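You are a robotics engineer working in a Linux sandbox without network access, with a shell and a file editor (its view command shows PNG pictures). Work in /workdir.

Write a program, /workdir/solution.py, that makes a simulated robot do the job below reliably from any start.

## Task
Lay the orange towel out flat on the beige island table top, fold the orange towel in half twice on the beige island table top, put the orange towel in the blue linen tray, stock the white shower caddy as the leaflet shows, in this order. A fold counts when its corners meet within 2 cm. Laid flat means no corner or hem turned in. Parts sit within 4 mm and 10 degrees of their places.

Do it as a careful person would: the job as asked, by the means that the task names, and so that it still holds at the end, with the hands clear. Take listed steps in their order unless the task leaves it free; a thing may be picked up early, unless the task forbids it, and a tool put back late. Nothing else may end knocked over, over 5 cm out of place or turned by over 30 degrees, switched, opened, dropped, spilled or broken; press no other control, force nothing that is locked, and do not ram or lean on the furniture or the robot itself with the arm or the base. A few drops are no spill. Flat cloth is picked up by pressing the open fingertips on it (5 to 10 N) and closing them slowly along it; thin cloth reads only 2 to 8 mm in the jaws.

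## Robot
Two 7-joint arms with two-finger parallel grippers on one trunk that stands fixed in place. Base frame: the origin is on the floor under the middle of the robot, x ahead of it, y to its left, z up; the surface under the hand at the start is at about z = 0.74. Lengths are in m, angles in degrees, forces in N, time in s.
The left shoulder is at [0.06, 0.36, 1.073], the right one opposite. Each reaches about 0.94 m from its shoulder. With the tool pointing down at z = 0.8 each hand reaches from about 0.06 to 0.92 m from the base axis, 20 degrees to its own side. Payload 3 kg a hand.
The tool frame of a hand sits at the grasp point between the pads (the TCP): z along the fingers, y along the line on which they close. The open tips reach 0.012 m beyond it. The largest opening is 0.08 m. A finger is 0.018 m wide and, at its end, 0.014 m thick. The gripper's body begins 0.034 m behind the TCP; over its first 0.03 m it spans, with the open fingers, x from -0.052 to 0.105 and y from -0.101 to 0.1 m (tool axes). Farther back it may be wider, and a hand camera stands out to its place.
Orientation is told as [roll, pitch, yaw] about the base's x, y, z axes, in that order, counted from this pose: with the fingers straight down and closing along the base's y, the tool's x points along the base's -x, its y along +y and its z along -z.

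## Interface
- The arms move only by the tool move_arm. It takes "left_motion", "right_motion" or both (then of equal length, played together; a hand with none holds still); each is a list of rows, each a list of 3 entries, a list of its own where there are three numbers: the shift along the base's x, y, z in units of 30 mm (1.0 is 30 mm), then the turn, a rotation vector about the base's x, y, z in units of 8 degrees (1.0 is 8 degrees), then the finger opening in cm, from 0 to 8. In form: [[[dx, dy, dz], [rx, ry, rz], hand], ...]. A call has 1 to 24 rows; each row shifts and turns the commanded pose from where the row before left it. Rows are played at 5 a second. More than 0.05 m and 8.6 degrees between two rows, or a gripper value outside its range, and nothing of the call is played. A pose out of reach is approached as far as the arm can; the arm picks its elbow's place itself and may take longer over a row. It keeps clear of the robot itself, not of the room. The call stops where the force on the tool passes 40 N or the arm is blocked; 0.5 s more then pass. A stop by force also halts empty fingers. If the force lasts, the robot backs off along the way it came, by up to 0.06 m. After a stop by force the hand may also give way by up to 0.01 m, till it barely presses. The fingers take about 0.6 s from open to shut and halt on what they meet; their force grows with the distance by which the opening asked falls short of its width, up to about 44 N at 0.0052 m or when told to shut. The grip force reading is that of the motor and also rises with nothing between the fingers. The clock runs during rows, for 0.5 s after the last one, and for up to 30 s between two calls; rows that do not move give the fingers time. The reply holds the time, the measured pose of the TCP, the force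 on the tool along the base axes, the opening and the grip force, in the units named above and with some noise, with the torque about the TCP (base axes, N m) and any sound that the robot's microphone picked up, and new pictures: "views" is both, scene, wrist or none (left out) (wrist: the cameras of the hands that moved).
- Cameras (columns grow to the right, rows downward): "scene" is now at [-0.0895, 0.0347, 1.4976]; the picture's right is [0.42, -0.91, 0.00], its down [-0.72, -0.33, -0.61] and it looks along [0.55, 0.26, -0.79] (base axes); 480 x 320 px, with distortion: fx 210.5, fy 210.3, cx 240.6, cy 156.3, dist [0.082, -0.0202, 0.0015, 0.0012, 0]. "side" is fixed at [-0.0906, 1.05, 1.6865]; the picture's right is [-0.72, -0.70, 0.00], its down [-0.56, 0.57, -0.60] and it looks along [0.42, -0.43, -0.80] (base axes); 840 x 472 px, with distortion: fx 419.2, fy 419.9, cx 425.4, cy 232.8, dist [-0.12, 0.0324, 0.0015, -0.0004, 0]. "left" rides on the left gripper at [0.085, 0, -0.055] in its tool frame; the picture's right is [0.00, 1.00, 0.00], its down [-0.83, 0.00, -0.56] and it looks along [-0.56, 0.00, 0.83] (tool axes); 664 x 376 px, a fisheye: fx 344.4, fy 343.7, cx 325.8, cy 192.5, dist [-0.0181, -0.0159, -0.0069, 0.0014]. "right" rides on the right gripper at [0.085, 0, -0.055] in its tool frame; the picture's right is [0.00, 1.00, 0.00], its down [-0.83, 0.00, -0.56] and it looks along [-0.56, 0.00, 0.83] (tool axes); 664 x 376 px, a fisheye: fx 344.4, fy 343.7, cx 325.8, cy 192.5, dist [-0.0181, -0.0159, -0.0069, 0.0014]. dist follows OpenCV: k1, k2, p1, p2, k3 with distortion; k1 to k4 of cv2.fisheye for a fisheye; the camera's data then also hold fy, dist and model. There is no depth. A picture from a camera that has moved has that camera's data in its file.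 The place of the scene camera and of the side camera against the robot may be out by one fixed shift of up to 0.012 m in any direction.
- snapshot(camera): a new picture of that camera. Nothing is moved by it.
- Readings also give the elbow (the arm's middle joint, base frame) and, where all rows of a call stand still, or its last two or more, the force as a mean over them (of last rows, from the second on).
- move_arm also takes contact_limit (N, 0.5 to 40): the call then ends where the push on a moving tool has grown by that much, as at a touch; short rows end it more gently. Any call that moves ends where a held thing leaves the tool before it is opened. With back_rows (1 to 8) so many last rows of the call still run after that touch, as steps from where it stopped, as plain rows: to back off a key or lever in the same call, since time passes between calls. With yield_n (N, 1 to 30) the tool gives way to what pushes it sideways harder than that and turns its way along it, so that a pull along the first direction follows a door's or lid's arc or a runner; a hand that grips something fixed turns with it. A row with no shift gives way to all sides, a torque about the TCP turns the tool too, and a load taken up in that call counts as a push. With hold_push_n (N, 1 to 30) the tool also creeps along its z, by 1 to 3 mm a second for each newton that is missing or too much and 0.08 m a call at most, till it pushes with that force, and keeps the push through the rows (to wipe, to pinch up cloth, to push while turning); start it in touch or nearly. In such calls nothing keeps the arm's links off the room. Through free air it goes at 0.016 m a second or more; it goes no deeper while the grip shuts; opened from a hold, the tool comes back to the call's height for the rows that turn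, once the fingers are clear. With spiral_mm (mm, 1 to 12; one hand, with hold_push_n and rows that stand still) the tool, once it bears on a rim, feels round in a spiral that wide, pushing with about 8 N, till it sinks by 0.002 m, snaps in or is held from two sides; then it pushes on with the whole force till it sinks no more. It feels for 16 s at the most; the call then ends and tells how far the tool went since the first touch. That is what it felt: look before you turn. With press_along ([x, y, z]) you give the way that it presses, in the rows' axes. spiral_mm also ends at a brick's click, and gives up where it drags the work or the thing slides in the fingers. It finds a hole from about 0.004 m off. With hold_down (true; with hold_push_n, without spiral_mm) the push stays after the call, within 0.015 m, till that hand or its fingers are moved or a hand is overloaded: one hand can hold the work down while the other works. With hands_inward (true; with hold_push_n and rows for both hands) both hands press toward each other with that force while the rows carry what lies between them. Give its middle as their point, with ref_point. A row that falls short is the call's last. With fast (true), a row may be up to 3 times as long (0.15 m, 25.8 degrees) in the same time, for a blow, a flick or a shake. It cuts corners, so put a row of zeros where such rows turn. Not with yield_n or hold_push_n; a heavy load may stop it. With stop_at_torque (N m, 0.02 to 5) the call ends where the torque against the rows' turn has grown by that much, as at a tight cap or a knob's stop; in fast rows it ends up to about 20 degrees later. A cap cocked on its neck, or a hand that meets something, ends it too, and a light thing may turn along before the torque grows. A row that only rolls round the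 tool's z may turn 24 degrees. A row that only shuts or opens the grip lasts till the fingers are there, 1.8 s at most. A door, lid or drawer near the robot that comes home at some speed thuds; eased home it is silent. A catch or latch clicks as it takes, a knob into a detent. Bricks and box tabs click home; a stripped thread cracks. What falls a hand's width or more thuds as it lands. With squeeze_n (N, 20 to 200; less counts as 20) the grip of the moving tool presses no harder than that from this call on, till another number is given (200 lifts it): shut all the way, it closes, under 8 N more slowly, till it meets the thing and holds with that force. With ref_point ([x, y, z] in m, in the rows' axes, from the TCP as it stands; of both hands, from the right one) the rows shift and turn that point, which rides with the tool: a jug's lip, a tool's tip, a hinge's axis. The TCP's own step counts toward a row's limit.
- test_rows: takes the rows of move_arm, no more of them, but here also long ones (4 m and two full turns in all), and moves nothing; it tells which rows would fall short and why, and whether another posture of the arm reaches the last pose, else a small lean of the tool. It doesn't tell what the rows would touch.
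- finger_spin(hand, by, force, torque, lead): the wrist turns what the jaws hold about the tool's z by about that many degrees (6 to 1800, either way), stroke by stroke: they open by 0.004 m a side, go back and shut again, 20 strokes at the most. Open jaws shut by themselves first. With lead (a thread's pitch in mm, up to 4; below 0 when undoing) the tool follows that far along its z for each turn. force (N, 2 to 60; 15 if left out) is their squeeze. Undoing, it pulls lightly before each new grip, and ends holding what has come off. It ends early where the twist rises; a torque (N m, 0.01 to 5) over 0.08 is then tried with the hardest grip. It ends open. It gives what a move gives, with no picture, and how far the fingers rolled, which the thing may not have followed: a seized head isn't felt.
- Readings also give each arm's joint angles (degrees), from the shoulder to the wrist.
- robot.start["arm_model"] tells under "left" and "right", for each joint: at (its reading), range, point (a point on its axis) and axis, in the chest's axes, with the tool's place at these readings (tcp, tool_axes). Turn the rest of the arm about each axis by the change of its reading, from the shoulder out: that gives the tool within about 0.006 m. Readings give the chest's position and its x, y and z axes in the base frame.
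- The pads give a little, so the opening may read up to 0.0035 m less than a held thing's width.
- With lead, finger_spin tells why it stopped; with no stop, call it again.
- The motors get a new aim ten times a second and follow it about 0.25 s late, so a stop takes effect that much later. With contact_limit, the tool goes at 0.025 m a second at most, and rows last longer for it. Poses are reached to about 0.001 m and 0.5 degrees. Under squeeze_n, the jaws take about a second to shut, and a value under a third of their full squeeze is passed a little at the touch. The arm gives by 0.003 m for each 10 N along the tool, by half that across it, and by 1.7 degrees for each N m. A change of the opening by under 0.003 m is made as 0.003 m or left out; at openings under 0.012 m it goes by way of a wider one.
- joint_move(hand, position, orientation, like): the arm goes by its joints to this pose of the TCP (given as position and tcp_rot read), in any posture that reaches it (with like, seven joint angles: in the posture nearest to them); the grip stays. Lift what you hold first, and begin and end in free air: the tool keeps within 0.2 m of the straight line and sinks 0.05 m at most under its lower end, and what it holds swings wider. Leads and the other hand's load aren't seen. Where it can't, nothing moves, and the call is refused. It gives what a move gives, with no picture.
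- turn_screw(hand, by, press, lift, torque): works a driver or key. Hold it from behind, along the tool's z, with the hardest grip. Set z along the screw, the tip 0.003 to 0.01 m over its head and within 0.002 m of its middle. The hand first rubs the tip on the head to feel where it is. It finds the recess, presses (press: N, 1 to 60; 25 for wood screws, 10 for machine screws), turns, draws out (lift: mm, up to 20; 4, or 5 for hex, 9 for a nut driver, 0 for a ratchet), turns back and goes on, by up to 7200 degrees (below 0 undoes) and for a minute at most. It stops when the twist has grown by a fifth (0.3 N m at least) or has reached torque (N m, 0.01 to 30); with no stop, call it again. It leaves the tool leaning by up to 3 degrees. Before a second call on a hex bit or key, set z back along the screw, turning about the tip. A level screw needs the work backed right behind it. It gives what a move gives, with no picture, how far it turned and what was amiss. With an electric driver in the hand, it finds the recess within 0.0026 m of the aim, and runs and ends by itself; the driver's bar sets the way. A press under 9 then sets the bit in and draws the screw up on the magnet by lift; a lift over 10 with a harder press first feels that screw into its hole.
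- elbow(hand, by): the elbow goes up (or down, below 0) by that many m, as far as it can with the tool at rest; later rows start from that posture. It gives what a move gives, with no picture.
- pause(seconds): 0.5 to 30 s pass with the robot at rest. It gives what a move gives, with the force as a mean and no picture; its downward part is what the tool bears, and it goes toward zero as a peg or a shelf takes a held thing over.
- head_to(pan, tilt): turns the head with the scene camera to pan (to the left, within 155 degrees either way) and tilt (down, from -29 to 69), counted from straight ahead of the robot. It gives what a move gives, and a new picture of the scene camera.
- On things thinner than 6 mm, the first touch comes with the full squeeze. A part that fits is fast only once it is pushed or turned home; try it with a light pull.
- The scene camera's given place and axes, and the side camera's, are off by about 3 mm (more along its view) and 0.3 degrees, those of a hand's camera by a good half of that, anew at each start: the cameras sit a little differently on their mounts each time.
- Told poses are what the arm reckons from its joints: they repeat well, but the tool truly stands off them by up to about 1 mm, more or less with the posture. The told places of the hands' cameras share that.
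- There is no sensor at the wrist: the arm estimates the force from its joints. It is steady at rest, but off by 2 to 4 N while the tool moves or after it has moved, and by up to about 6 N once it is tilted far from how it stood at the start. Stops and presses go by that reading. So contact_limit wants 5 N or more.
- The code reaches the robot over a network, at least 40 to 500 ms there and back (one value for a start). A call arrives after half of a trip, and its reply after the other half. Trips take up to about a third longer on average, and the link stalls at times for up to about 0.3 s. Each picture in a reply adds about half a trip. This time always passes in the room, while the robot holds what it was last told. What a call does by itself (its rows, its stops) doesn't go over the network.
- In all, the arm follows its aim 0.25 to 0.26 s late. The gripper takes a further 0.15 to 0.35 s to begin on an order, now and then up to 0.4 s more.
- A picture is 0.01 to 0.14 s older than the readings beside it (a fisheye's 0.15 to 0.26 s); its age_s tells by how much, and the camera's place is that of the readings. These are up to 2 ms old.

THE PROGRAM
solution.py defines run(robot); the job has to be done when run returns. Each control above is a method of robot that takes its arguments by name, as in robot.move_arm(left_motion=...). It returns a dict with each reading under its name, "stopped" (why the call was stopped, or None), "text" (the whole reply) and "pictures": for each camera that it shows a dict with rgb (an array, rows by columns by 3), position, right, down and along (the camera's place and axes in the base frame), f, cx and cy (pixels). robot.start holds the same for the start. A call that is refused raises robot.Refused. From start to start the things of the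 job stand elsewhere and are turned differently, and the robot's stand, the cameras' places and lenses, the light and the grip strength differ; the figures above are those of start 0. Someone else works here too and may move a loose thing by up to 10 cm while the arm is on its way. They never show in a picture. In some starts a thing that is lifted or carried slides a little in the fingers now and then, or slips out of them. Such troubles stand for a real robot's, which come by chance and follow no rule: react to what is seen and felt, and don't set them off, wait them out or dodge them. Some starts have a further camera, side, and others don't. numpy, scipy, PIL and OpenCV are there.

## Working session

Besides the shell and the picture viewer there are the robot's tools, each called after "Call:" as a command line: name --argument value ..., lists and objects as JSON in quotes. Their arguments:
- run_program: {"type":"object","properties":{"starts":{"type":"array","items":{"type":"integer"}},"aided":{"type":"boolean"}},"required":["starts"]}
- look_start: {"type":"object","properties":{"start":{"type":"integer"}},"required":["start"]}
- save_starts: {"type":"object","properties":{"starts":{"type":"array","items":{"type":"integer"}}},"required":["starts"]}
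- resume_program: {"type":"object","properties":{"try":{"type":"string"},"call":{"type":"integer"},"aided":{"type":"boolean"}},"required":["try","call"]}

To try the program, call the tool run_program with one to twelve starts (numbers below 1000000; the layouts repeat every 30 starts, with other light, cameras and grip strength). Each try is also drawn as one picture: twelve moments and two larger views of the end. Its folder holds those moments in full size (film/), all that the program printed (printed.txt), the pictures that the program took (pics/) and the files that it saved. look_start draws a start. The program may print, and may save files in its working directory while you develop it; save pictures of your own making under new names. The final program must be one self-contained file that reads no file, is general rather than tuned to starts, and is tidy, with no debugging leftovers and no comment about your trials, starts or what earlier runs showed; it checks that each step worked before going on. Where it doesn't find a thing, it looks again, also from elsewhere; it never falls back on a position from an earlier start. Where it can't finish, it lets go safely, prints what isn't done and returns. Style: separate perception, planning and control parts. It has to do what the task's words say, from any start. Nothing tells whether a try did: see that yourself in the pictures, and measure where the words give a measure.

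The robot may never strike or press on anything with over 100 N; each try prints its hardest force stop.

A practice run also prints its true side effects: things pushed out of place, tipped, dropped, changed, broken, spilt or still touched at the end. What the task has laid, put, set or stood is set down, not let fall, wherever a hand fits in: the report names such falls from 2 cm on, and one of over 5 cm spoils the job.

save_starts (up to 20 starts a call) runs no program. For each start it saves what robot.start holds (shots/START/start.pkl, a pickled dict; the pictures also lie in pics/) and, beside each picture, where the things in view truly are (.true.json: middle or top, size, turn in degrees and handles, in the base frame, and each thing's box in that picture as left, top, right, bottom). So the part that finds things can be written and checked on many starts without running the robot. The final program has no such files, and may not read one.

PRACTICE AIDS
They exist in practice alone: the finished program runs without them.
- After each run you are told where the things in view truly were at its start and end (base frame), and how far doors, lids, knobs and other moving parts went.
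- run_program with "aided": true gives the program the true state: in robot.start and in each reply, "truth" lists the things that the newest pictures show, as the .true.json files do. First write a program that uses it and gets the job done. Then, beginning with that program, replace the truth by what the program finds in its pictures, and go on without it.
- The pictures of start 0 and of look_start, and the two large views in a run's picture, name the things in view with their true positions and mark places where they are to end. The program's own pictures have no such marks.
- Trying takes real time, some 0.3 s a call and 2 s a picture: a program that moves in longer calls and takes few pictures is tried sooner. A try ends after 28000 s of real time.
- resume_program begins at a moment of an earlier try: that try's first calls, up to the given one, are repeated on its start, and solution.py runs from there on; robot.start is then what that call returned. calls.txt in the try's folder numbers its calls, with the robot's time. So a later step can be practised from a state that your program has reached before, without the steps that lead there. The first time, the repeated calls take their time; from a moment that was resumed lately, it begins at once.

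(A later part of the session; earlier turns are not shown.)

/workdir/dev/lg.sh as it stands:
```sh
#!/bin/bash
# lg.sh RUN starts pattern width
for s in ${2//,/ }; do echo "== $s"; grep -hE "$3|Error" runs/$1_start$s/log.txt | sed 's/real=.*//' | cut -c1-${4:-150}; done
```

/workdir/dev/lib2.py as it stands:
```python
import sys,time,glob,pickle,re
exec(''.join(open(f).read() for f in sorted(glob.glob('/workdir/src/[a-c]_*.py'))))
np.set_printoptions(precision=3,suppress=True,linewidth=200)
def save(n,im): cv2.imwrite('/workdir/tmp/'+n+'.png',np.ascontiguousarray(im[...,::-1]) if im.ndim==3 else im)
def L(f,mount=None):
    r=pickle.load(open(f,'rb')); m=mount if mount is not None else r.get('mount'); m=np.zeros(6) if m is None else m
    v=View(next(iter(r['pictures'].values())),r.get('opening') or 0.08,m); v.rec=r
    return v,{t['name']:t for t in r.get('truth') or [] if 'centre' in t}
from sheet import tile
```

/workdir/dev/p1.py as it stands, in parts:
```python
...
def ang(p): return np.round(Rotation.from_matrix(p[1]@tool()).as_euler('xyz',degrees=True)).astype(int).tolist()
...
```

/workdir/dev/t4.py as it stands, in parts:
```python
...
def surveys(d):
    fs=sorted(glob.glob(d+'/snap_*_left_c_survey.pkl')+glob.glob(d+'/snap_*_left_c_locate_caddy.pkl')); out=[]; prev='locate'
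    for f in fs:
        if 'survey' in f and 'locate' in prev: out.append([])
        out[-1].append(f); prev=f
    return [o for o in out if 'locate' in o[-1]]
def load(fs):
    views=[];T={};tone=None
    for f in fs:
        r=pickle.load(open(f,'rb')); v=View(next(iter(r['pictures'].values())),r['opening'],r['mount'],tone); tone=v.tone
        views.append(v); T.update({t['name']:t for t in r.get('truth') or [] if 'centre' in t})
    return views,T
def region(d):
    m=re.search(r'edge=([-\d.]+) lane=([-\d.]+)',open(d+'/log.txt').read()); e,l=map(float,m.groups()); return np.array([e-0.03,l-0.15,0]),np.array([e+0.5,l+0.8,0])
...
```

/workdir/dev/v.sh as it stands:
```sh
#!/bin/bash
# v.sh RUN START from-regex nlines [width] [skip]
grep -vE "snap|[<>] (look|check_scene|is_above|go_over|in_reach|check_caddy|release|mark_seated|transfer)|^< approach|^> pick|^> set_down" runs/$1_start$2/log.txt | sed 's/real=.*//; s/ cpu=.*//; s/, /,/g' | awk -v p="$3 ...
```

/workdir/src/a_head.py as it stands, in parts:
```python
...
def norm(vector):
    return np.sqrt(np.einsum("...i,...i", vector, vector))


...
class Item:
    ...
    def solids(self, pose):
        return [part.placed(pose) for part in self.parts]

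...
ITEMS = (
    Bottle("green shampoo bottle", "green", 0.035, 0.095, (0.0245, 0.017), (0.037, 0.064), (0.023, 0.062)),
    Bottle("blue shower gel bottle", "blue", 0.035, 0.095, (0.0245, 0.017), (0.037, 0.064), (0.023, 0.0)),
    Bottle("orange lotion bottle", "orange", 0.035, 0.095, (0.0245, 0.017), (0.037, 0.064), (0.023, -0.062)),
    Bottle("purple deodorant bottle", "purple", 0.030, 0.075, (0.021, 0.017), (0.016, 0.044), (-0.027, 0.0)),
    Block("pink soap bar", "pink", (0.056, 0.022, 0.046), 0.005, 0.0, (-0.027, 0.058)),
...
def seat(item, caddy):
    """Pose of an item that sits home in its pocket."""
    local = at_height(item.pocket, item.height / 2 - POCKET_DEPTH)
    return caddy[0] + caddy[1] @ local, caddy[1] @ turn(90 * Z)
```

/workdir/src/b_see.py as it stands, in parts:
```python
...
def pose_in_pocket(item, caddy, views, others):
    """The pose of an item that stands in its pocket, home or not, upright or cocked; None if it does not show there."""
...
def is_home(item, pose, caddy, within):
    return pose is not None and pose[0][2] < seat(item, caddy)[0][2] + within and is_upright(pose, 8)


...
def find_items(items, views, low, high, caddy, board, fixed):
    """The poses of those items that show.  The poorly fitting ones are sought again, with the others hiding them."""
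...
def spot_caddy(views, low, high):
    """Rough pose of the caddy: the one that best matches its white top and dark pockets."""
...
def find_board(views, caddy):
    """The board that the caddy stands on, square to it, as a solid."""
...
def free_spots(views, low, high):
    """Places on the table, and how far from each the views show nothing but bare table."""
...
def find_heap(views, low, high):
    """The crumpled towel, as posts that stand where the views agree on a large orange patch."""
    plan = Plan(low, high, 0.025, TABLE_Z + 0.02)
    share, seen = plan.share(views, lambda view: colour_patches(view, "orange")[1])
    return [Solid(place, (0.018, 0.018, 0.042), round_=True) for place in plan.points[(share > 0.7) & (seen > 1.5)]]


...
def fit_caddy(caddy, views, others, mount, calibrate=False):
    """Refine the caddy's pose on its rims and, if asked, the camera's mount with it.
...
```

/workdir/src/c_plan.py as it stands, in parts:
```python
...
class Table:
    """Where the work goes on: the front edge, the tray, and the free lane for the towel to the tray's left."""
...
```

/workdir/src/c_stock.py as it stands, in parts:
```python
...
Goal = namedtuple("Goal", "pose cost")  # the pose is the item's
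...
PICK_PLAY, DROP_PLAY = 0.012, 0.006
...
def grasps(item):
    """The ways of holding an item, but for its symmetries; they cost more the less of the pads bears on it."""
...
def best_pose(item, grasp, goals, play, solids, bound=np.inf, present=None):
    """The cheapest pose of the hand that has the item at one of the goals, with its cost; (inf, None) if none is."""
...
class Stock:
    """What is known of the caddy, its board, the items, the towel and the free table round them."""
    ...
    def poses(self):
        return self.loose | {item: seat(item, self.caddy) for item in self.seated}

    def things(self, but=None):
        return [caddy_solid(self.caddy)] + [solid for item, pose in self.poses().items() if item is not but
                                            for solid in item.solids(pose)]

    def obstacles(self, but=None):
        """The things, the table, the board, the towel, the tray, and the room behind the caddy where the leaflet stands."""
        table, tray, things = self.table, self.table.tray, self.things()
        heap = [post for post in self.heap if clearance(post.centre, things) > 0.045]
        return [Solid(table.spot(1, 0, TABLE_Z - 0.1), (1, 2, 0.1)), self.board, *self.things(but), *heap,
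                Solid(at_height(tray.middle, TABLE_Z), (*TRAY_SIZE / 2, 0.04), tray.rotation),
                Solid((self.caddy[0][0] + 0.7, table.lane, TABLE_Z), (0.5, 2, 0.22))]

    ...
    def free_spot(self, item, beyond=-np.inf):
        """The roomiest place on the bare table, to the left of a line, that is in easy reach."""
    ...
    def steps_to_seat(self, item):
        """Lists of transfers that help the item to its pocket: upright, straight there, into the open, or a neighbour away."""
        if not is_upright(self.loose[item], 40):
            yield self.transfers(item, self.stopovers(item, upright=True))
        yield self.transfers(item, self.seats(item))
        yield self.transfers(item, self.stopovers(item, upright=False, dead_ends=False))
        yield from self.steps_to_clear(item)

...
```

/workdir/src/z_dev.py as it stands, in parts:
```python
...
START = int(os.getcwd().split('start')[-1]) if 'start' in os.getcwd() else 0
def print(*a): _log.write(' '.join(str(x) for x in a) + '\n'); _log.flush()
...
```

```bash
cd /workdir; dev/v.sh 043 167 'find_items' 45 230; echo; dev/lg.sh 043 169,163 '^=    |refine|> stand|> approach' 200 | head -90
```

```text
= find_items 
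=    green P([0.4896,0.639,0.7975] z=[0.0,0.0,1.0] x=-1.2) vs true [-1.4 -0.   0.5] t0 y99.0
=    blue P([0.4793,0.8817,0.7575] z=[0.01,1.0,0.0] x=89.7) vs true [ 0.3 -0.3 -0.5] t90 y2.0
=    orange P([0.5067,0.7256,0.7975] z=[0.0,0.0,1.0] x=-0.2) vs true [-1.3 -0.4  0.5] t0 y114.0
=    purple P([0.401,0.5179,0.755] z=[0.01,-1.0,0.0] x=-89.7) vs true [-1.   0.9  0. ] t90 y-178.0
=    pink P([0.4189,0.7858,0.773] z=[0.0,0.0,1.0] x=-10.0) vs true [-1.1 -0.2  0. ] t0 y-10.0
=    yellow P([0.3959,0.6929,0.773] z=[0.0,0.0,1.0] x=113.0) vs true [-1.1 -0.1  0. ] t0 y-67.0
  35 test every row is in reach
> approach T(purple c=12.5 G([-4.   0.   6.5] w=30) pick=[0.401,0.5114,0.759][0,30,-90] drop=[0.3813,0.8735,0.784][0,-60,-15]) [4] 
  36 t=51 m  l: [0.4131,0.5243,0.89] [0.1,-11.8,-150.1] F[1.2,0.1,-0.1] o=0.0801 j=[1,-2,-26,150,0,44,-175] 
  37 t=52 m  l: [0.413,0.5246,0.8897] [0.1,-11.8,-150.0] F[0.9,0.0,0.2] o=0.0801 j=[1,-2,-26,150,0,44,-175] 
  39 t=55 m  l: [0.4014,0.5104,0.8105] [0.2,29.9,-89.5] F[-0.6,0.3,-0.5] o=0.042 j=[-10,9,-10,156,-80,27,-33] 
  40 t=56 m  l: [0.4015,0.5112,0.8101] [0.1,29.8,-89.6] F[0.2,0.3,-0.8] o=0.042 j=[-10,9,-10,156,-80,27,-33] 
= refine_item purple P([0.401,0.5182,0.755] z=[0.02,-1.0,0.0] x=-88.8) vs true [-1.   1.2  0. ] t90 y-178.0
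  42 t=57 m  l: [0.4012,0.5112,0.802] [-0.2,30.2,-88.9] F[0.6,-1.2,-0.2] o=0.042 j=[-10,11,-10,155,-81,27,-31] 
  43 t=59 m {'contact_limit': 7} l: [0.4011,0.5121,0.7595] [0.1,29.8,-88.8] F[0.1,0.0,-0.1] o=0.042 j=[-6,20,-14,150,-90,23,-20] 
  44 t=60 m  l: [0.401,0.5121,0.7595] [0.1,29.8,-88.8] F[0.1,0.1,0.0] o=0.029 j=[-6,20,-14,150,-90,23,-20] 
  45 t=65 m  l: [0.3858,0.7964,0.8728] [22.6,-41.3,-39.0] F[2.8,1.0,-3.1] o=0.029 j=[-110,54,48,101,-164,-33,58] 
    TEXT left hand out of reach,approached as far as the arm can: row 16 (row 16: joint 5,6 at its end (1 is at the shoulder); short by 0.026 m and 8.0 degrees)
! go_over: the left hand fell short of its goal
! set_down: the left hand fell short of its goal
! transfer: the left hand fell short of its goal
Looking at the items anew: the left hand fell short of its goal
> let_go 
  46 t=66 m  l: [0.3862,0.794,0.895] [23.3,-41.0,-39.1] F[0.4,-0.7,-2.0] o=0.029 j=[-111,51,49,103,-162,-33,58] 
    TEXT left hand out of reach,approached as far as the arm can: row 1 (row 1: joint 5,6 at its end (1 is at the shoulder); short by 0.013 m and 1.0 degrees)
While setting an item down: the left hand fell short of its goal
  47 t=67 m  l: [0.3869,0.7917,0.911] [23.4,-41.0,-38.7] F[1.3,-0.5,-2.1] o=0.029 j=[-113,49,52,104,-164,-33,62] 
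    TEXT left hand out of reach,approached as far as the arm can: row 1 (row 1: joint 5,6 at its end (1 is at the shoulder); short by 0.009 m and 1.0 degrees)
> survey 
  48 t=67 m  r: [0.4753,-0.0273,1.0204] [0.1,-0.1,45.2] F[-0.6,0.2,-0.9] o=0.0801 j=[29,1,10,126,0,54,-6] 
  49 t=68 m  l: [0.3876,0.791,0.929] [24.3,-40.7,-38.7] F[2.8,1.0,-2.0] o=0.029 j=[-114,47,53,105,-162,-33,62] 
    TEXT left hand out of reach,approached as far as the arm can: row 2 (row 2: joint 5,6 at its end (1 is at the shoulder); short by 0.021 m and 1.0 degrees)
  50 t=70 m  l: [0.441,0.6551,0.9556] [18.9,-21.6,-51.9] F[1.2,0.9,-2.1] o=0.029 j=[-91,22,45,117,-164,-33,69] 
    TEXT left hand out of reach,approached as far as the arm can: row 4 (row 4: joint 5,6 at its end (1 is at the shoulder); short by 0.03 m and 6.0 degrees)
! survey: the left hand fell short of its goal
Looking at the items anew: the left hand fell short of its goal
> let_go 
  51 t=72 m  l: [0.4412,0.6529,0.9599] [19.4,-21.7,-52.1] F[2.7,1.4,-1.8] o=0.029 j=[-92,21,46,117,-163,-33,68] 
    TEXT left hand out of reach,approached as far as the arm can: row 1 (row 1: joint 5,6 at its end (1 is at the shoulder); short by 0.019 m and 0.0 degrees)
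While setting an item down: the left hand fell short of its goal
  52 t=73 m  l: [0.4412,0.653,0.9599] [19.4,-21.7,-52.1] F[2.7,1.3,-1.8] o=0.029 j=[-92,21,46,117,-163,-33,68] 
> survey 
  53 t=74 m  r: [0.4752,-0.0274,1.019] [-0.1,0.4,44.6] F[-0.4,-0.2,-0.1] o=0.0801 j=[29,1,10,126,0,54,-6] 
  54 t=74 m  l: [0.4412,0.6529,0.9599] [19.4,-21.7,-52.1] F[2.9,1.2,-1.5] o=0.029 j=[-92,21,46,117,-163,-33,68] 

== 169
=    green P([0.4744, 0.6144, 0.7975] z=[0.0, 0.0, 1.0] x=-1.3) vs true [-0.6  0.4  0.5] t0 y-62.0
=    blue P([0.4629, 0.8871, 0.7575] z=[0.02, 1.0, 0.0] x=89.0) vs true [-0.1  1.1  0.5] t90 y0.0
=    orange P([0.3431, 0.76, 0.7975] z=[0.0, 0.0, 1.0] x=4.6) vs true [-0.9 -0.   0.5] t0 y-110.0
=    purple P([0.4872, 0.572, 0.755] z=[-0.27, 0.96, 0.0] x=105.4) vs true [-7.8 54.   0. ] t90 y-180.0
=    pink P([0.3836, 0.5911, 0.773] z=[0.0, 0.0, 1.0] x=78.6) vs true [-0.4  0.1  0. ] t0 y-101.0
=    yellow P([0.3054, 0.5999, 0.7685] z=[-0.22, -0.01, 0.97] x=2.8) vs true [-0.6 -0.1 -0.5] t13 y3.0 cpu=8.9
> approach T(green c=1.0 G([ 0.   0.  46.5] w=24) pick=[0.4744, 0.6144, 0.844][0, 0, -16] drop=[0.5832, 0.7623, 0.85][0, 0, -15]) [13] 
= refine_item green P([0.4742, 0.6142, 0.7975] z=[0.0, 0.0, 1.0] x=-2.0) vs true [-0.8  0.2  0.5] t0 y-62.0 cpu=0.0
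> approach T(blue c=13.0 G([ 4.   0.  20.5] w=35) pick=[0.4632, 0.9076, 0.7615][0, -30, -91] drop=[0.5831, 0.6963, 0.824][0, 60, -90]) [4] 
=    blue P([0.464, 0.887, 0.7575] z=[0.05, 1.0, 0.0] x=87.1) vs true [1.  1.  0.5] t90 y0.0
=    orange P([0.3431, 0.76, 0.7975] z=[0.0, 0.0, 1.0] x=3.4) vs true [-0.9 -0.   0.5] t0 y-110.0
=    purple P([0.495, 0.5196, 0.755] z=[0.04, -1.0, 0.0] x=-88.0) vs true [0.  1.6 0. ] t90 y-180.0
=    pink P([0.3835, 0.5909, 0.773] z=[0.0, 0.0, 1.0] x=78.6) vs true [-0.5 -0.1  0. ] t0 y-101.0
=    yellow P([0.3051, 0.6008, 0.769] z=[-0.22, 0.02, 0.97] x=2.5) vs true [-0.9  0.8  0. ] t13 y3.0 cpu=7.3
> approach T(blue c=13.0 G([ 4.   0.  20.5] w=35) pick=[0.465, 0.9075, 0.7615][0, -30, -93] drop=[0.5832, 0.6963, 0.824][0, 60, -90]) [4] 
=    blue P([0.4645, 0.8865, 0.7575] z=[0.07, 1.0, 0.0] x=86.2) vs true [1.5 0.5 0.5] t90 y0.0
=    orange P([0.343, 0.7599, 0.7975] z=[0.0, 0.0, 1.0] x=-2.0) vs true [-1.  -0.1  0.5] t0 y-110.0
=    purple P([0.4954, 0.5164, 0.755] z=[0.03, -1.0, 0.0] x=-88.3) vs true [ 0.4 -1.6  0. ] t90 y-180.0
=    pink P([0.3832, 0.5911, 0.773] z=[0.0, 0.0, 1.0] x=78.3) vs true [-0.8  0.1  0. ] t0 y-101.0
=    yellow P([0.3052, 0.6001, 0.7681] z=[-0.22, 0.02, 0.97] x=-178.1) vs true [-0.8  0.1 -0.9] t13 y3.0 cpu=6.8
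> approach T(blue c=13.0 G([ 4.   0.  20.5] w=35) pick=[0.4659, 0.907, 0.7615][0, -30, -94] drop=[0.5828, 0.6962, 0.824][0, 60, -90]) [4] 
=    blue P([0.4641, 0.8871, 0.7575] z=[0.06, 1.0, 0.0] x=86.5) vs true [1.1 1.1 0.5] t90 y0.0
=    orange P([0.343, 0.76, 0.7975] z=[0.0, 0.0, 1.0] x=6.5) vs true [-1.   0.   0.5] t0 y-110.0
=    purple P([0.4953, 0.5178, 0.755] z=[0.03, -1.0, 0.0] x=-88.1) vs true [ 0.3 -0.2  0. ] t90 y-180.0
=    pink P([0.3835, 0.5911, 0.773] z=[0.0, 0.0, 1.0] x=78.5) vs true [-0.5  0.1  0. ] t0 y-101.0
=    yellow P([0.3055, 0.6005, 0.7692] z=[-0.22, -0.01, 0.98] x=2.4) vs true [-0.5  0.5  0.2] t13 y3.0 cpu=6.0
> approach T(blue c=13.0 G([ 4.   0.  20.5] w=35) pick=[0.4654, 0.9075, 0.7615][0, -30, -93] drop=[0.5831, 0.6963, 0.824][0, 60, -90]) [4] 
=    blue P([0.4641, 0.887, 0.7575] z=[0.05, 1.0, 0.0] x=87.0) vs true [1.1 1.  0.5] t90 y0.0
=    orange P([0.3432, 0.7599, 0.7975] z=[0.0, 0.0, 1.0] x=-3.8) vs true [-0.8 -0.1  0.5] t0 y-110.0
=    purple P([0.4952, 0.5194, 0.755] z=[0.04, -1.0, 0.0] x=-87.5) vs true [0.2 1.4 0. ] t90 y-180.0
=    pink P([0.3833, 0.5912, 0.773] z=[0.0, 0.0, 1.0] x=78.6) vs true [-0.7  0.2  0. ] t0 y-101.0
=    yellow P([0.3051, 0.6009, 0.7696] z=[-0.2, 0.01, 0.98] x=2.1) vs true [-0.9  0.9  0.6] t13 y3.0 cpu=7.0
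> approach T(blue c=13.0 G([ 4.   0.  20.5] w=35) pick=[0.4652, 0.9075, 0.7615][0, -30, -93] drop=[0.583, 0.6962, 0.824][0, 60, -90]) [4] 
= refine_item blue P([0.4628, 0.8848, 0.7575] z=[0.01, 1.0, 0.0] x=89.4) vs true [-0.2 -1.2  0.5] t90 y0.0 cpu=0.0
> approach T(orange c=1.1 G([ 0.   0.  46.5] w=24) pick=[0.3432, 0.7599, 0.844][0, 0, 11] drop=[0.5832, 0.639, 0.85][0, 0, 15]) [18] 
= refine_item orange P([0.3431, 0.7601, 0.7975] z=[0.0, 0.0, 1.0] x=-10.3) vs true [-0.9  0.1  0.5] t0 y-110.0 cpu=0.0
= refine_item orange P([0.3431, 0.7601, 0.7975] z=[0.0, 0.0, 1.0] x=-10.4) vs true [-0.9  0.1  0.5] t0 y-110.0 cpu=0.0
> approach T(pink c=0.3 G([ 0.  0. 17.] w=56) pick=[0.3833, 0.5912, 0.79][0, 0, -11] drop=[0.5717, 0.4934, 0.78][0, 0, -11]) [40] 
= refine_item pink P([0.3834, 0.591, 0.773] z=[0.0, 0.0, 1.0] x=78.4) vs true [-0.6  0.   0. ] t0 y-101.0 cpu=0.0
> stand pink G([ 0.  0. 17.] w=56) P([0.5717, 0.4934, 0.78] z=[0.0, 0.0, -1.0] x=168.6) 
> approach T(pink c=0.4 G([ 0.  0. 17.] w=56) pick=[0.5717, 0.4934, 0.78][0, 0, -11] drop=[0.5717, 0.4934, 0.78][0, 0, -11]) [40] 
= refine_item pink P([0.5721, 0.4934, 0.763] z=[-0.0, 0.0, 1.0] x=-101.2) vs true [ 0.1 -0.6  0. ] t0 y-101.0 cpu=0.0
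> stand pink G([ 0.  0. 17.] w=56) P([0.5717, 0.4934, 0.78] z=[-0.0, 0.0, -1.0] x=168.6) 
> approach T(pink c=0.4 G([ 0.  0. 17.] w=56) pick=[0.5717, 0.4934, 0.78][0, 0, -11] drop=[0.5717, 0.4934, 0.78][0, 0, -11]) [40] 
= refine_item pink P([0.5716, 0.493, 0.763] z=[-0.0, 0.0, 1.0] x=-101.1) vs true [-0.4 -0.   0. ] t0 y-101.0 cpu=0.0
> stand pink G([-0. -0. 17.] w=56) P([0.5717, 0.4934, 0.78] z=[0.0, -0.0, -1.0] x=168.6) 
> approach T(pink c=0.3 G([ 0.  0. 17.] w=56) pick=[0.5718, 0.4937, 0.78][0, 0, -12] drop=[0.5717, 0.4934, 0.78][0, 0, -12]) [40] 
= refine_item pink P([0.5724, 0.4929, 0.763] z=[0.0, -0.0, 1.0] x=-101.6) vs true [-0.6 -0.1  0. ] t0 y-102.0 cpu=0.0
> stand pink G([ 0.  0. 17.] w=56) P([0.5717, 0.4934, 0.78] z=[0.0, -0.0, -1.0] x=168.5) 
> approach T(pink c=0.3 G([ 0.  0. 17.] w=56) pick=[0.5718, 0.4938, 0.78][0, 0, -12] drop=[0.5717, 0.4934, 0.78][0, 0, -12]) [40] 
= refine_item pink P([0.5714, 0.4933, 0.763] z=[-0.0, -0.0, 1.0] x=-101.2) vs true [-0.6  0.3  0. ] t0 y-101.0 cpu=0.0
> stand pink G([-0.  0. 17.] w=56) P([0.5717, 0.4934, 0.78] z=[-0.0, -0.0, -1.0] x=168.5) 
> approach T(pink c=0.4 G([ 0.  0. 17.] w=56) pick=[0.5717, 0.4935, 0.78][0, 0, -11] drop=[0.5717, 0.4934, 0.78][0, 0, -11]) [40] 
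= refine_item pink P([0.5711, 0.4934, 0.763] z=[-0.0, 0.0, 1.0] x=-101.2) vs true [ 0.1 -0.6  0. ] t0 y-101.0 cpu=0.0
> stand pink G([-0. -0. 17.] w=56) P([0.5717, 0.4934, 0.78] z=[-0.0, 0.0, -1.0] x=168.6) 
> approach T(pink c=0.5 G([ 0.  0. 17.] w=56) pick=[0.5719, 0.4928, 0.78][0, 0, -11] drop=[0.5717, 0.4934, 0.78][0, 0, -11]) [40] 
= refine_item pink P([0.5709, 0.4926, 0.763] z=[0.0, 0.0, 1.0] x=-101.3) vs true [-0.1 -0.4  0. ] t0 y-101.0 cpu=0.0
> stand pink G([ 0.  0. 17.] w=56) P([0.5717, 0.4934, 0.78] z=[0.0, 0.0, -1.0] x=168.5) 
> approach T(pink c=0.4 G([ 0.  0. 17.] w=56) pick=[0.5715, 0.4931, 0.78][0, 0, -11] drop=[0.5717, 0.4934, 0.78][0, 0, -11]) [40] 
= refine_item pink P([0.5711, 0.4929, 0.763] z=[0.0, -0.0, 1.0] x=-101.2) vs true [-0.9 -0.1  0. ] t0 y-101.0 cpu=0.0
> stand pink G([-0. -0. 17.] w=56) P([0.5717, 0.4934, 0.78] z=[0.0, -0.0, -1.0] x=168.8) 
> approach T(pink c=0.4 G([ 0.  0. 17.] w=56) pick=[0.5719, 0.4935, 0.78][0, 0, -11] drop=[0.5717, 0.4934, 0.78][0, 0, -11]) [40] 
= refine_item pink P([0.5709, 0.4931, 0.763] z=[-0.0, 0.0, 1.0] x=-101.0) vs true [-0.1  0.1  0. ] t0 y-101.0 cpu=0.0
> stand pink G([ 0.  0. 17.] w=56) P([0.5717, 0.4934, 0.78] z=[0.0, -0.0, -1.0] x=168.9) 
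> approach T(pink c=0.4 G([ 0.  0. 17.] w=56) pick=[0.5722, 0.4937, 0.78][0, 0, -11] drop=[0.5717, 0.4934, 0.78][0, 0, -11]) [40] 
= refine_item pink P([0.5718, 0.4929, 0.763] z=[-0.0, -0.0, 1.0] x=-101.6) vs true [-0.2 -0.1  0. ] t0 y-101.0 cpu=0.0
> stand pink G([ 0.  0. 17.] w=56) P([0.5717, 0.4934, 0.78] z=[0.0, 0.0, -1.0] x=168.8) 
> approach T(pink c=0.4 G([ 0.  0. 17.] w=56) pick=[0.5714, 0.493, 0.78][0, 0, -11] drop=[0.5717, 0.4934, 0.78][0, 0, -11]) [40] 
= refine_item pink P([0.5708, 0.4926, 0.763] z=[-0.0, 0.0, 1.0] x=-101.3) vs true [-0.2 -0.4  0. ] t0 y-101.0 cpu=0.0
> stand pink G([ 0. -0. 17.] w=56) P([0.5717, 0.4934, 0.78] z=[0.0, -0.0, -1.0] x=168.6) 
> approach T(pink c=0.5 G([ 0.  0. 17.] w=56) pick=[0.5721, 0.4927, 0.78][0, 0, -11] drop=[0.5717, 0.4934, 0.78][0, 0, -11]) [40] 
= refine_item pink P([0.5714, 0.4923, 0.763] z=[-0.0, -0.0, 1.0] x=-101.4) vs true [-0.6 -0.7  0. ] t0 y-102.0 cpu=0.0
> stand pink G([ 0. -0. 17.] w=56) P([0.5717, 0.4934, 0.78] z=[0.0, 0.0, -1.0] x=168.5) 
> approach T(pink c=0.3 G([ 0.  0. 17.] w=56) pick=[0.5714, 0.4941, 0.78][0, 0, -12] drop=[0.5717, 0.4934, 0.78][0, 0, -12]) [39] 
= refine_item pink P([0.5718, 0.4936, 0.763] z=[-0.0, -0.0, 1.0] x=-101.1) vs true [-0.2 -0.4  0. ] t0 y-101.0 cpu=0.0
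> stand pink G([-0. -0. 17.] w=56) P([0.5717, 0.4934, 0.78] z=[-0.0, -0.0, -1.0] x=168.4) 
> approach T(pink c=0.5 G([ 0.  0. 17.] w=56) pick=[0.572, 0.4928, 0.78][0, 0, -12] drop=[0.5717, 0.4934, 0.78][0, 0, -12]) [40] 
= refine_item pink P([0.5718, 0.4924, 0.763] z=[-0.0, -0.0, 1.0] x=-102.1) vs true [-0.2 -0.6  0. ] t0 y-102.0 cpu=0.0
> stand pink G([ 0.  0. 17.] w=56) P([0.5717, 0.4934, 0.78] z=[0.0, 0.0, -1.0] x=168.4) 
> approach T(pink c=0.4 G([ 0.  0. 17.] w=56) pick=[0.5724, 0.4934, 0.78][0, 0, -12] drop=[0.5717, 0.4934, 0.78][0, 0, -12]) [40] 
= refine_item pink P([0.5729, 0.4928, 0.763] z=[-0.0, 0.0, 1.0] x=-101.1) vs true [-0.1 -0.2  0. ] t0 y-101.0 cpu=0.0
> stand pink G([ 0.  0. 17.] w=56) P([0.5717, 0.4934, 0.78] z=[0.0, -0.0, -1.0] x=168.5) 
> approach T(pink c=0.4 G([ 0.  0. 17.] w=56) pick=[0.5721, 0.4933, 0.78][0, 0, -12] drop=[0.5717, 0.4934, 0.78][0, 0, -12]) [40] 
= refine_item pink P([0.5717, 0.4931, 0.763] z=[-0.0, 0.0, 1.0] x=-101.8) vs true [-0.3  0.1  0. ] t0 y-102.0 cpu=0.0
> stand pink G([ 0.  0. 17.] w=56) P([0.5717, 0.4934, 0.78] z=[0.0, -0.0, -1.0] x=168.5) 
> approach T(pink c=0.4 G([ 0.  0. 17.] w=56) pick=[0.5719, 0.493, 0.78][0, 0, -12] drop=[0.5717, 0.4934, 0.78][0, 0, -12]) [40] 
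= refine_item pink P([0.572, 0.4923, 0.763] z=[0.0, -0.0, 1.0] x=-101.7) vs true [-0.  -0.7  0. ] t0 y-102.0 cpu=0.0
> stand pink G([ 0. -0. 17.] w=56) P([0.5717, 0.4934, 0.78] z=[0.0, -0.0, -1.0] x=168.4) 
> approach T(pink c=0.5 G([ 0.  0. 17.] w=56) pick=[0.5723, 0.4929, 0.78][0, 0, -11] drop=[0.5717, 0.4934, 0.78][0, 0, -11]) [40] 
```

```bash
cd /workdir/dev; cat > t9.py <<'E'
# t9.py RUN START [k] : rebuild Stock from a survey, and show the plan
from t4 import *
from p1 import ang
def rebuild(run,s,k=-1,noheap=False):
    d=f'/workdir/runs/{run}_start{s}'; low,high=region(d); fs=surveys(d)[k]; views,T=load(fs)
    edge,lane=low[0]+0.03,low[1]+0.15
    tray=types.SimpleNamespace(middle=np.array([edge+0.208,lane-0.288,0.775]),rotation=np.eye(3),corners=np.array([[0,lane-0.178,0]]))
    table=Table(edge,tray); c=spot_caddy(views[:6],low,high)
    seated=[i for i in ITEMS if i.name in T and norm(T[i.name]['centre']-seat(i,c)[0])<0.008]
    c=fit_caddy(c,views,[x for i in seated for x in i.solids(seat(i,c))],pickle.load(open(fs[-1],'rb'))['mount'])[0]
    st=Stock(table,c,find_board(views,c),[] if noheap else find_heap(views,low,high),free_spots(views,low,high))
    if noheap:
        P,R=st.spots; R2=np.minimum.reduce([P[:,0]-edge,edge+0.48-P[:,0],P[:,1]-lane+0.175,lane+0.24-P[:,1]]); st.spots=P,np.maximum(R,R2)
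    for i in ITEMS:
        p=pose_in_pocket(i,c,views,st.things())
        if is_home(i,p,c,0.004): st.seated.append(i)
        elif p is not None: st.loose[i]=p
    st.loose|=find_items([i for i in ITEMS if i not in st.poses()],views,low,high,c,st.board,st.things())
    return st,views,T
if __name__=='__main__':
  for noheap in (False,True):
    st,views,T=rebuild(sys.argv[1],sys.argv[2],int(sys.argv[3]) if len(sys.argv)>3 else -1,noheap)
    it=next(i for i in ITEMS if i not in st.seated); p=st.loose[it]; print(it.name,p[0],p[1].round(2).tolist(),T[it.name]['centre'],'spot',st.free_spot(it))
    n=sum(best_pose(it,g,[Goal(p,0)],PICK_PLAY,st.obstacles(it))[1] is not None for g in grasps(it)); print(' picks',n,'of',len(grasps(it)))
    for l in st.steps_to_seat(it): print('  ',len(l),*([l[0].item.colour,round(l[0].cost,1),ang(l[0].pick),l[0].drop[0],ang(l[0].drop)] if l else []))
E
for s in 123 163 179; do python t9.py 043 $s; done; cd ..; grep -A3 "test " runs/043_start163/log.txt | tail -12 | cut -c1-250; dev/v.sh 043 179 '> insert yellow' 22 200
```

```text
yellow nail brush [0.387 0.658 0.76 ] [[0.12, -0.0, -0.99], [-0.99, -0.0, -0.12], [-0.0, 1.0, -0.0]] [0.387, 0.658, 0.76] spot [0.533 0.488 0.74 ]
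 picks 21 of 612
   0
   0
   0
yellow nail brush [0.387 0.658 0.76 ] [[0.12, -0.0, -0.99], [-0.99, -0.0, -0.12], [-0.0, 1.0, -0.0]] [0.387, 0.658, 0.76] spot [0.553 0.368 0.74 ]
 picks 21 of 612
   7 yellow 39.5 [0, -26, 7] [0.553 0.359 0.772] [0, 52, -90]
   0
   12 yellow 6.0 [0, 0, 7] [0.554 0.359 0.76 ] [0, 0, -83]
purple deodorant bottle [0.35  0.937 0.755] [[-0.0, 0.93, -0.37], [-0.0, -0.37, -0.93], [-1.0, 0.0, 0.0]] [0.351, 0.937, 0.755] spot [0.671 0.519 0.74 ]
 picks 24 of 60
   0
   0
   0
purple deodorant bottle [0.35  0.937 0.755] [[-0.0, 0.93, -0.37], [-0.0, -0.37, -0.93], [-1.0, 0.0, 0.0]] [0.351, 0.937, 0.755] spot [0.551 0.359 0.74 ]
 picks 24 of 60
   0
   0
   19 purple 5.9 [0, 0, 68] [0.549 0.355 0.759] [0, 0, -112]
yellow nail brush [0.683 0.291 0.791] [[-0.01, -1.0, -0.0], [0.86, -0.01, -0.51], [0.51, -0.01, 0.86]] [0.683, 0.292, 0.791] spot [0.563 0.601 0.74 ]
 picks 0 of 612
   0
   0
yellow nail brush [0.683 0.291 0.791] [[-0.01, -1.0, -0.0], [0.86, -0.01, -0.51], [0.51, -0.01, 0.86]] [0.683, 0.292, 0.791] spot [0.563 0.601 0.74 ]
 picks 0 of 612
   0
   0
> approach T(blue c=1.0 G([ 0.   0.  46.5] w=24) pick=[0.4016, 0.8567, 0.844][0, 0, 14] drop=[0.5838, 0.7515, 0.85][0, 0, 15]) [17] real=323
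> go_over P([0.3916, 0.867, 0.917] z=[0.15, -0.15, -0.98] x=134.5) pts grip=0.0800 real=323
--
  127 test every row is in reach
< in_reach T(orange c=1.0 G([ 0.   0.  46.5] w=24) pick=[0.4316, 0.664, 0.844][0, 0, -12] drop=[0.5838, 0.6893, 0.85][0, 0, -15])
> approach T(orange c=1.0 G([ 0.   0.  46.5] w=24) pick=[0.4316, 0.664, 0.844][0, 0, -12] drop=[0.5838, 0.6893, 0.85][0, 0, -15]) [19] real=380
> go_over P([0.422, 0.6533, 0.917] z=[0.14, 0.15, -0.98] x=-131.9) pts grip=0.0800 real=380
--
  146 test every row is in reach
< in_reach T(pink c=0.5 G([ 0.  0. 17.] w=22) pick=[0.4111, 1.0004, 0.78][0, 0, -30] drop=[0.5106, 0.5388, 0.78][0, 0, -30])
> approach T(pink c=0.5 G([ 0.  0. 17.] w=22) pick=[0.4111, 1.0004, 0.78][0, 0, -30] drop=[0.5106, 0.5388, 0.78][0, 0, -30]) [40] real=456
> go_over P([0.3986, 0.9932, 0.89] z=[0.18, 0.1, -0.98] x=-150.1) pts grip=0.0800 real=456
> insert yellow G([24.  0. 12.] w=20) P([0.6832,0.2685,0.805] z=[-0.0,0.5,-0.87] x=90.0) 
  180 t=262 m  l: [0.6836,0.2675,0.8274] [-0.1,29.9,-90.2] F[0.1,-0.9,0.6] o=0.0192 j=[0,40,17,100,-47,61,-45] 
  181 t=264 m {'contact_limit': 7} l: [0.6834,0.268,0.814] [-0.1,30.4,-89.7] F[0.8,-0.8,0.0] o=0.0192 j=[1,42,17,99,-48,60,-44] stopped in row 8 (left hand): the force on the tool changed by as much a
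  182 t=273 m {'hold_push_n': 5,'spiral_mm': 4,'press_along': [0,0,-1]} l: [0.6824,0.2675,0.8069] [0.2,32.7,-90.2] F[0.7,0.2,0.6] o=0.0192 j=[2,42,15,98,-50,61,-42] stopped in row 3 (left hand): it sa
  183 t=274 m  l: [0.6824,0.2674,0.8069] [0.2,32.7,-90.2] F[0.6,0.2,0.6] o=0.0264 j=[2,42,15,98,-50,61,-42] 
  184 t=276 m  l: [0.6821,0.268,0.8664] [0.2,32.7,-90.2] F[2.0,-0.7,1.0] o=0.0264 j=[2,36,17,100,-47,65,-46] 
  185 t=277 m  l: [0.6821,0.2676,0.8669] [0.2,32.7,-90.2] F[2.0,-0.4,0.3] o=0.0264 j=[2,36,17,100,-47,65,-46] 
= pose_in_pocket yellow h=7.5 z=[-0.    0.01  1.  ] vs true [  0.2   0.5 -12. ] t30 y-90.0
> note_pocket yellow P([0.6826,0.2969,0.7865] z=[-0.0,0.01,1.0] x=91.2) 0.0090 
< insert True
> survey 
  187 t=278 m  r: [0.5737,-0.3795,1.0205] [0.0,0.2,44.9] F[0.9,0.0,0.1] o=0.08 j=[0,-2,-2,129,0,53,-47] 
  188 t=280 m  l: [0.6169,0.1126,0.994] [0.2,-6.8,-75.0] F[1.6,2.4,-0.6] o=0.08 j=[-8,15,32,115,-4,48,-49] 
  189 t=281 m  l: [0.6169,0.1124,0.9943] [0.1,-6.9,-75.1] F[1.9,2.7,-0.9] o=0.08 j=[-8,15,33,115,-4,48,-50] 
  191 t=283 m  l: [0.585,0.4601,0.9949] [0.0,-7.1,-110.0] F[-0.6,-0.5,-1.8] o=0.08 j=[-32,5,20,124,5,55,-125] 
  192 t=284 m  l: [0.585,0.4599,0.9942] [-0.1,-7.0,-109.8] F[0.0,0.9,-1.3] o=0.08 j=[-32,5,20,124,5,55,-125] 
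  194 t=286 m  l: [0.5622,0.3301,0.994] [0.1,-7.1,-49.8] F[0.8,4.1,-0.1] o=0.08 j=[-24,-4,26,137,10,43,-55] 
  195 t=287 m  l: [0.5624,0.3298,0.9942] [0.0,-7.1,-50.0] F[1.5,3.6,0.0] o=0.08 j=[-24,-4,26,137,10,43,-55] 
  197 t=289 m  l: [0.4993,0.2159,0.9938] [0.1,-7.2,5.2] F[1.1,2.4,-0.5] o=0.08 j=[-26,-16,46,145,13,40,15] 
  198 t=290 m  l: [0.4995,0.2155,0.994] [0.0,-7.1,4.9] F[-0.1,2.6,-0.4] o=0.08 j=[-26,-16,46,145,13,40,14] 
  200 t=292 m  l: [0.5033,0.4488,0.9942] [-0.3,-6.8,20.0] F[1.0,-0.8,-0.1] o=0.08 j=[-40,-15,29,147,10,39,2] 
  201 t=293 m  l: [0.5031,0.4487,0.994] [-0.1,-6.9,20.0] F[0.7,0.2,0.5] o=0.08 j=[-40,-15,29,148,10,39,2] 
```

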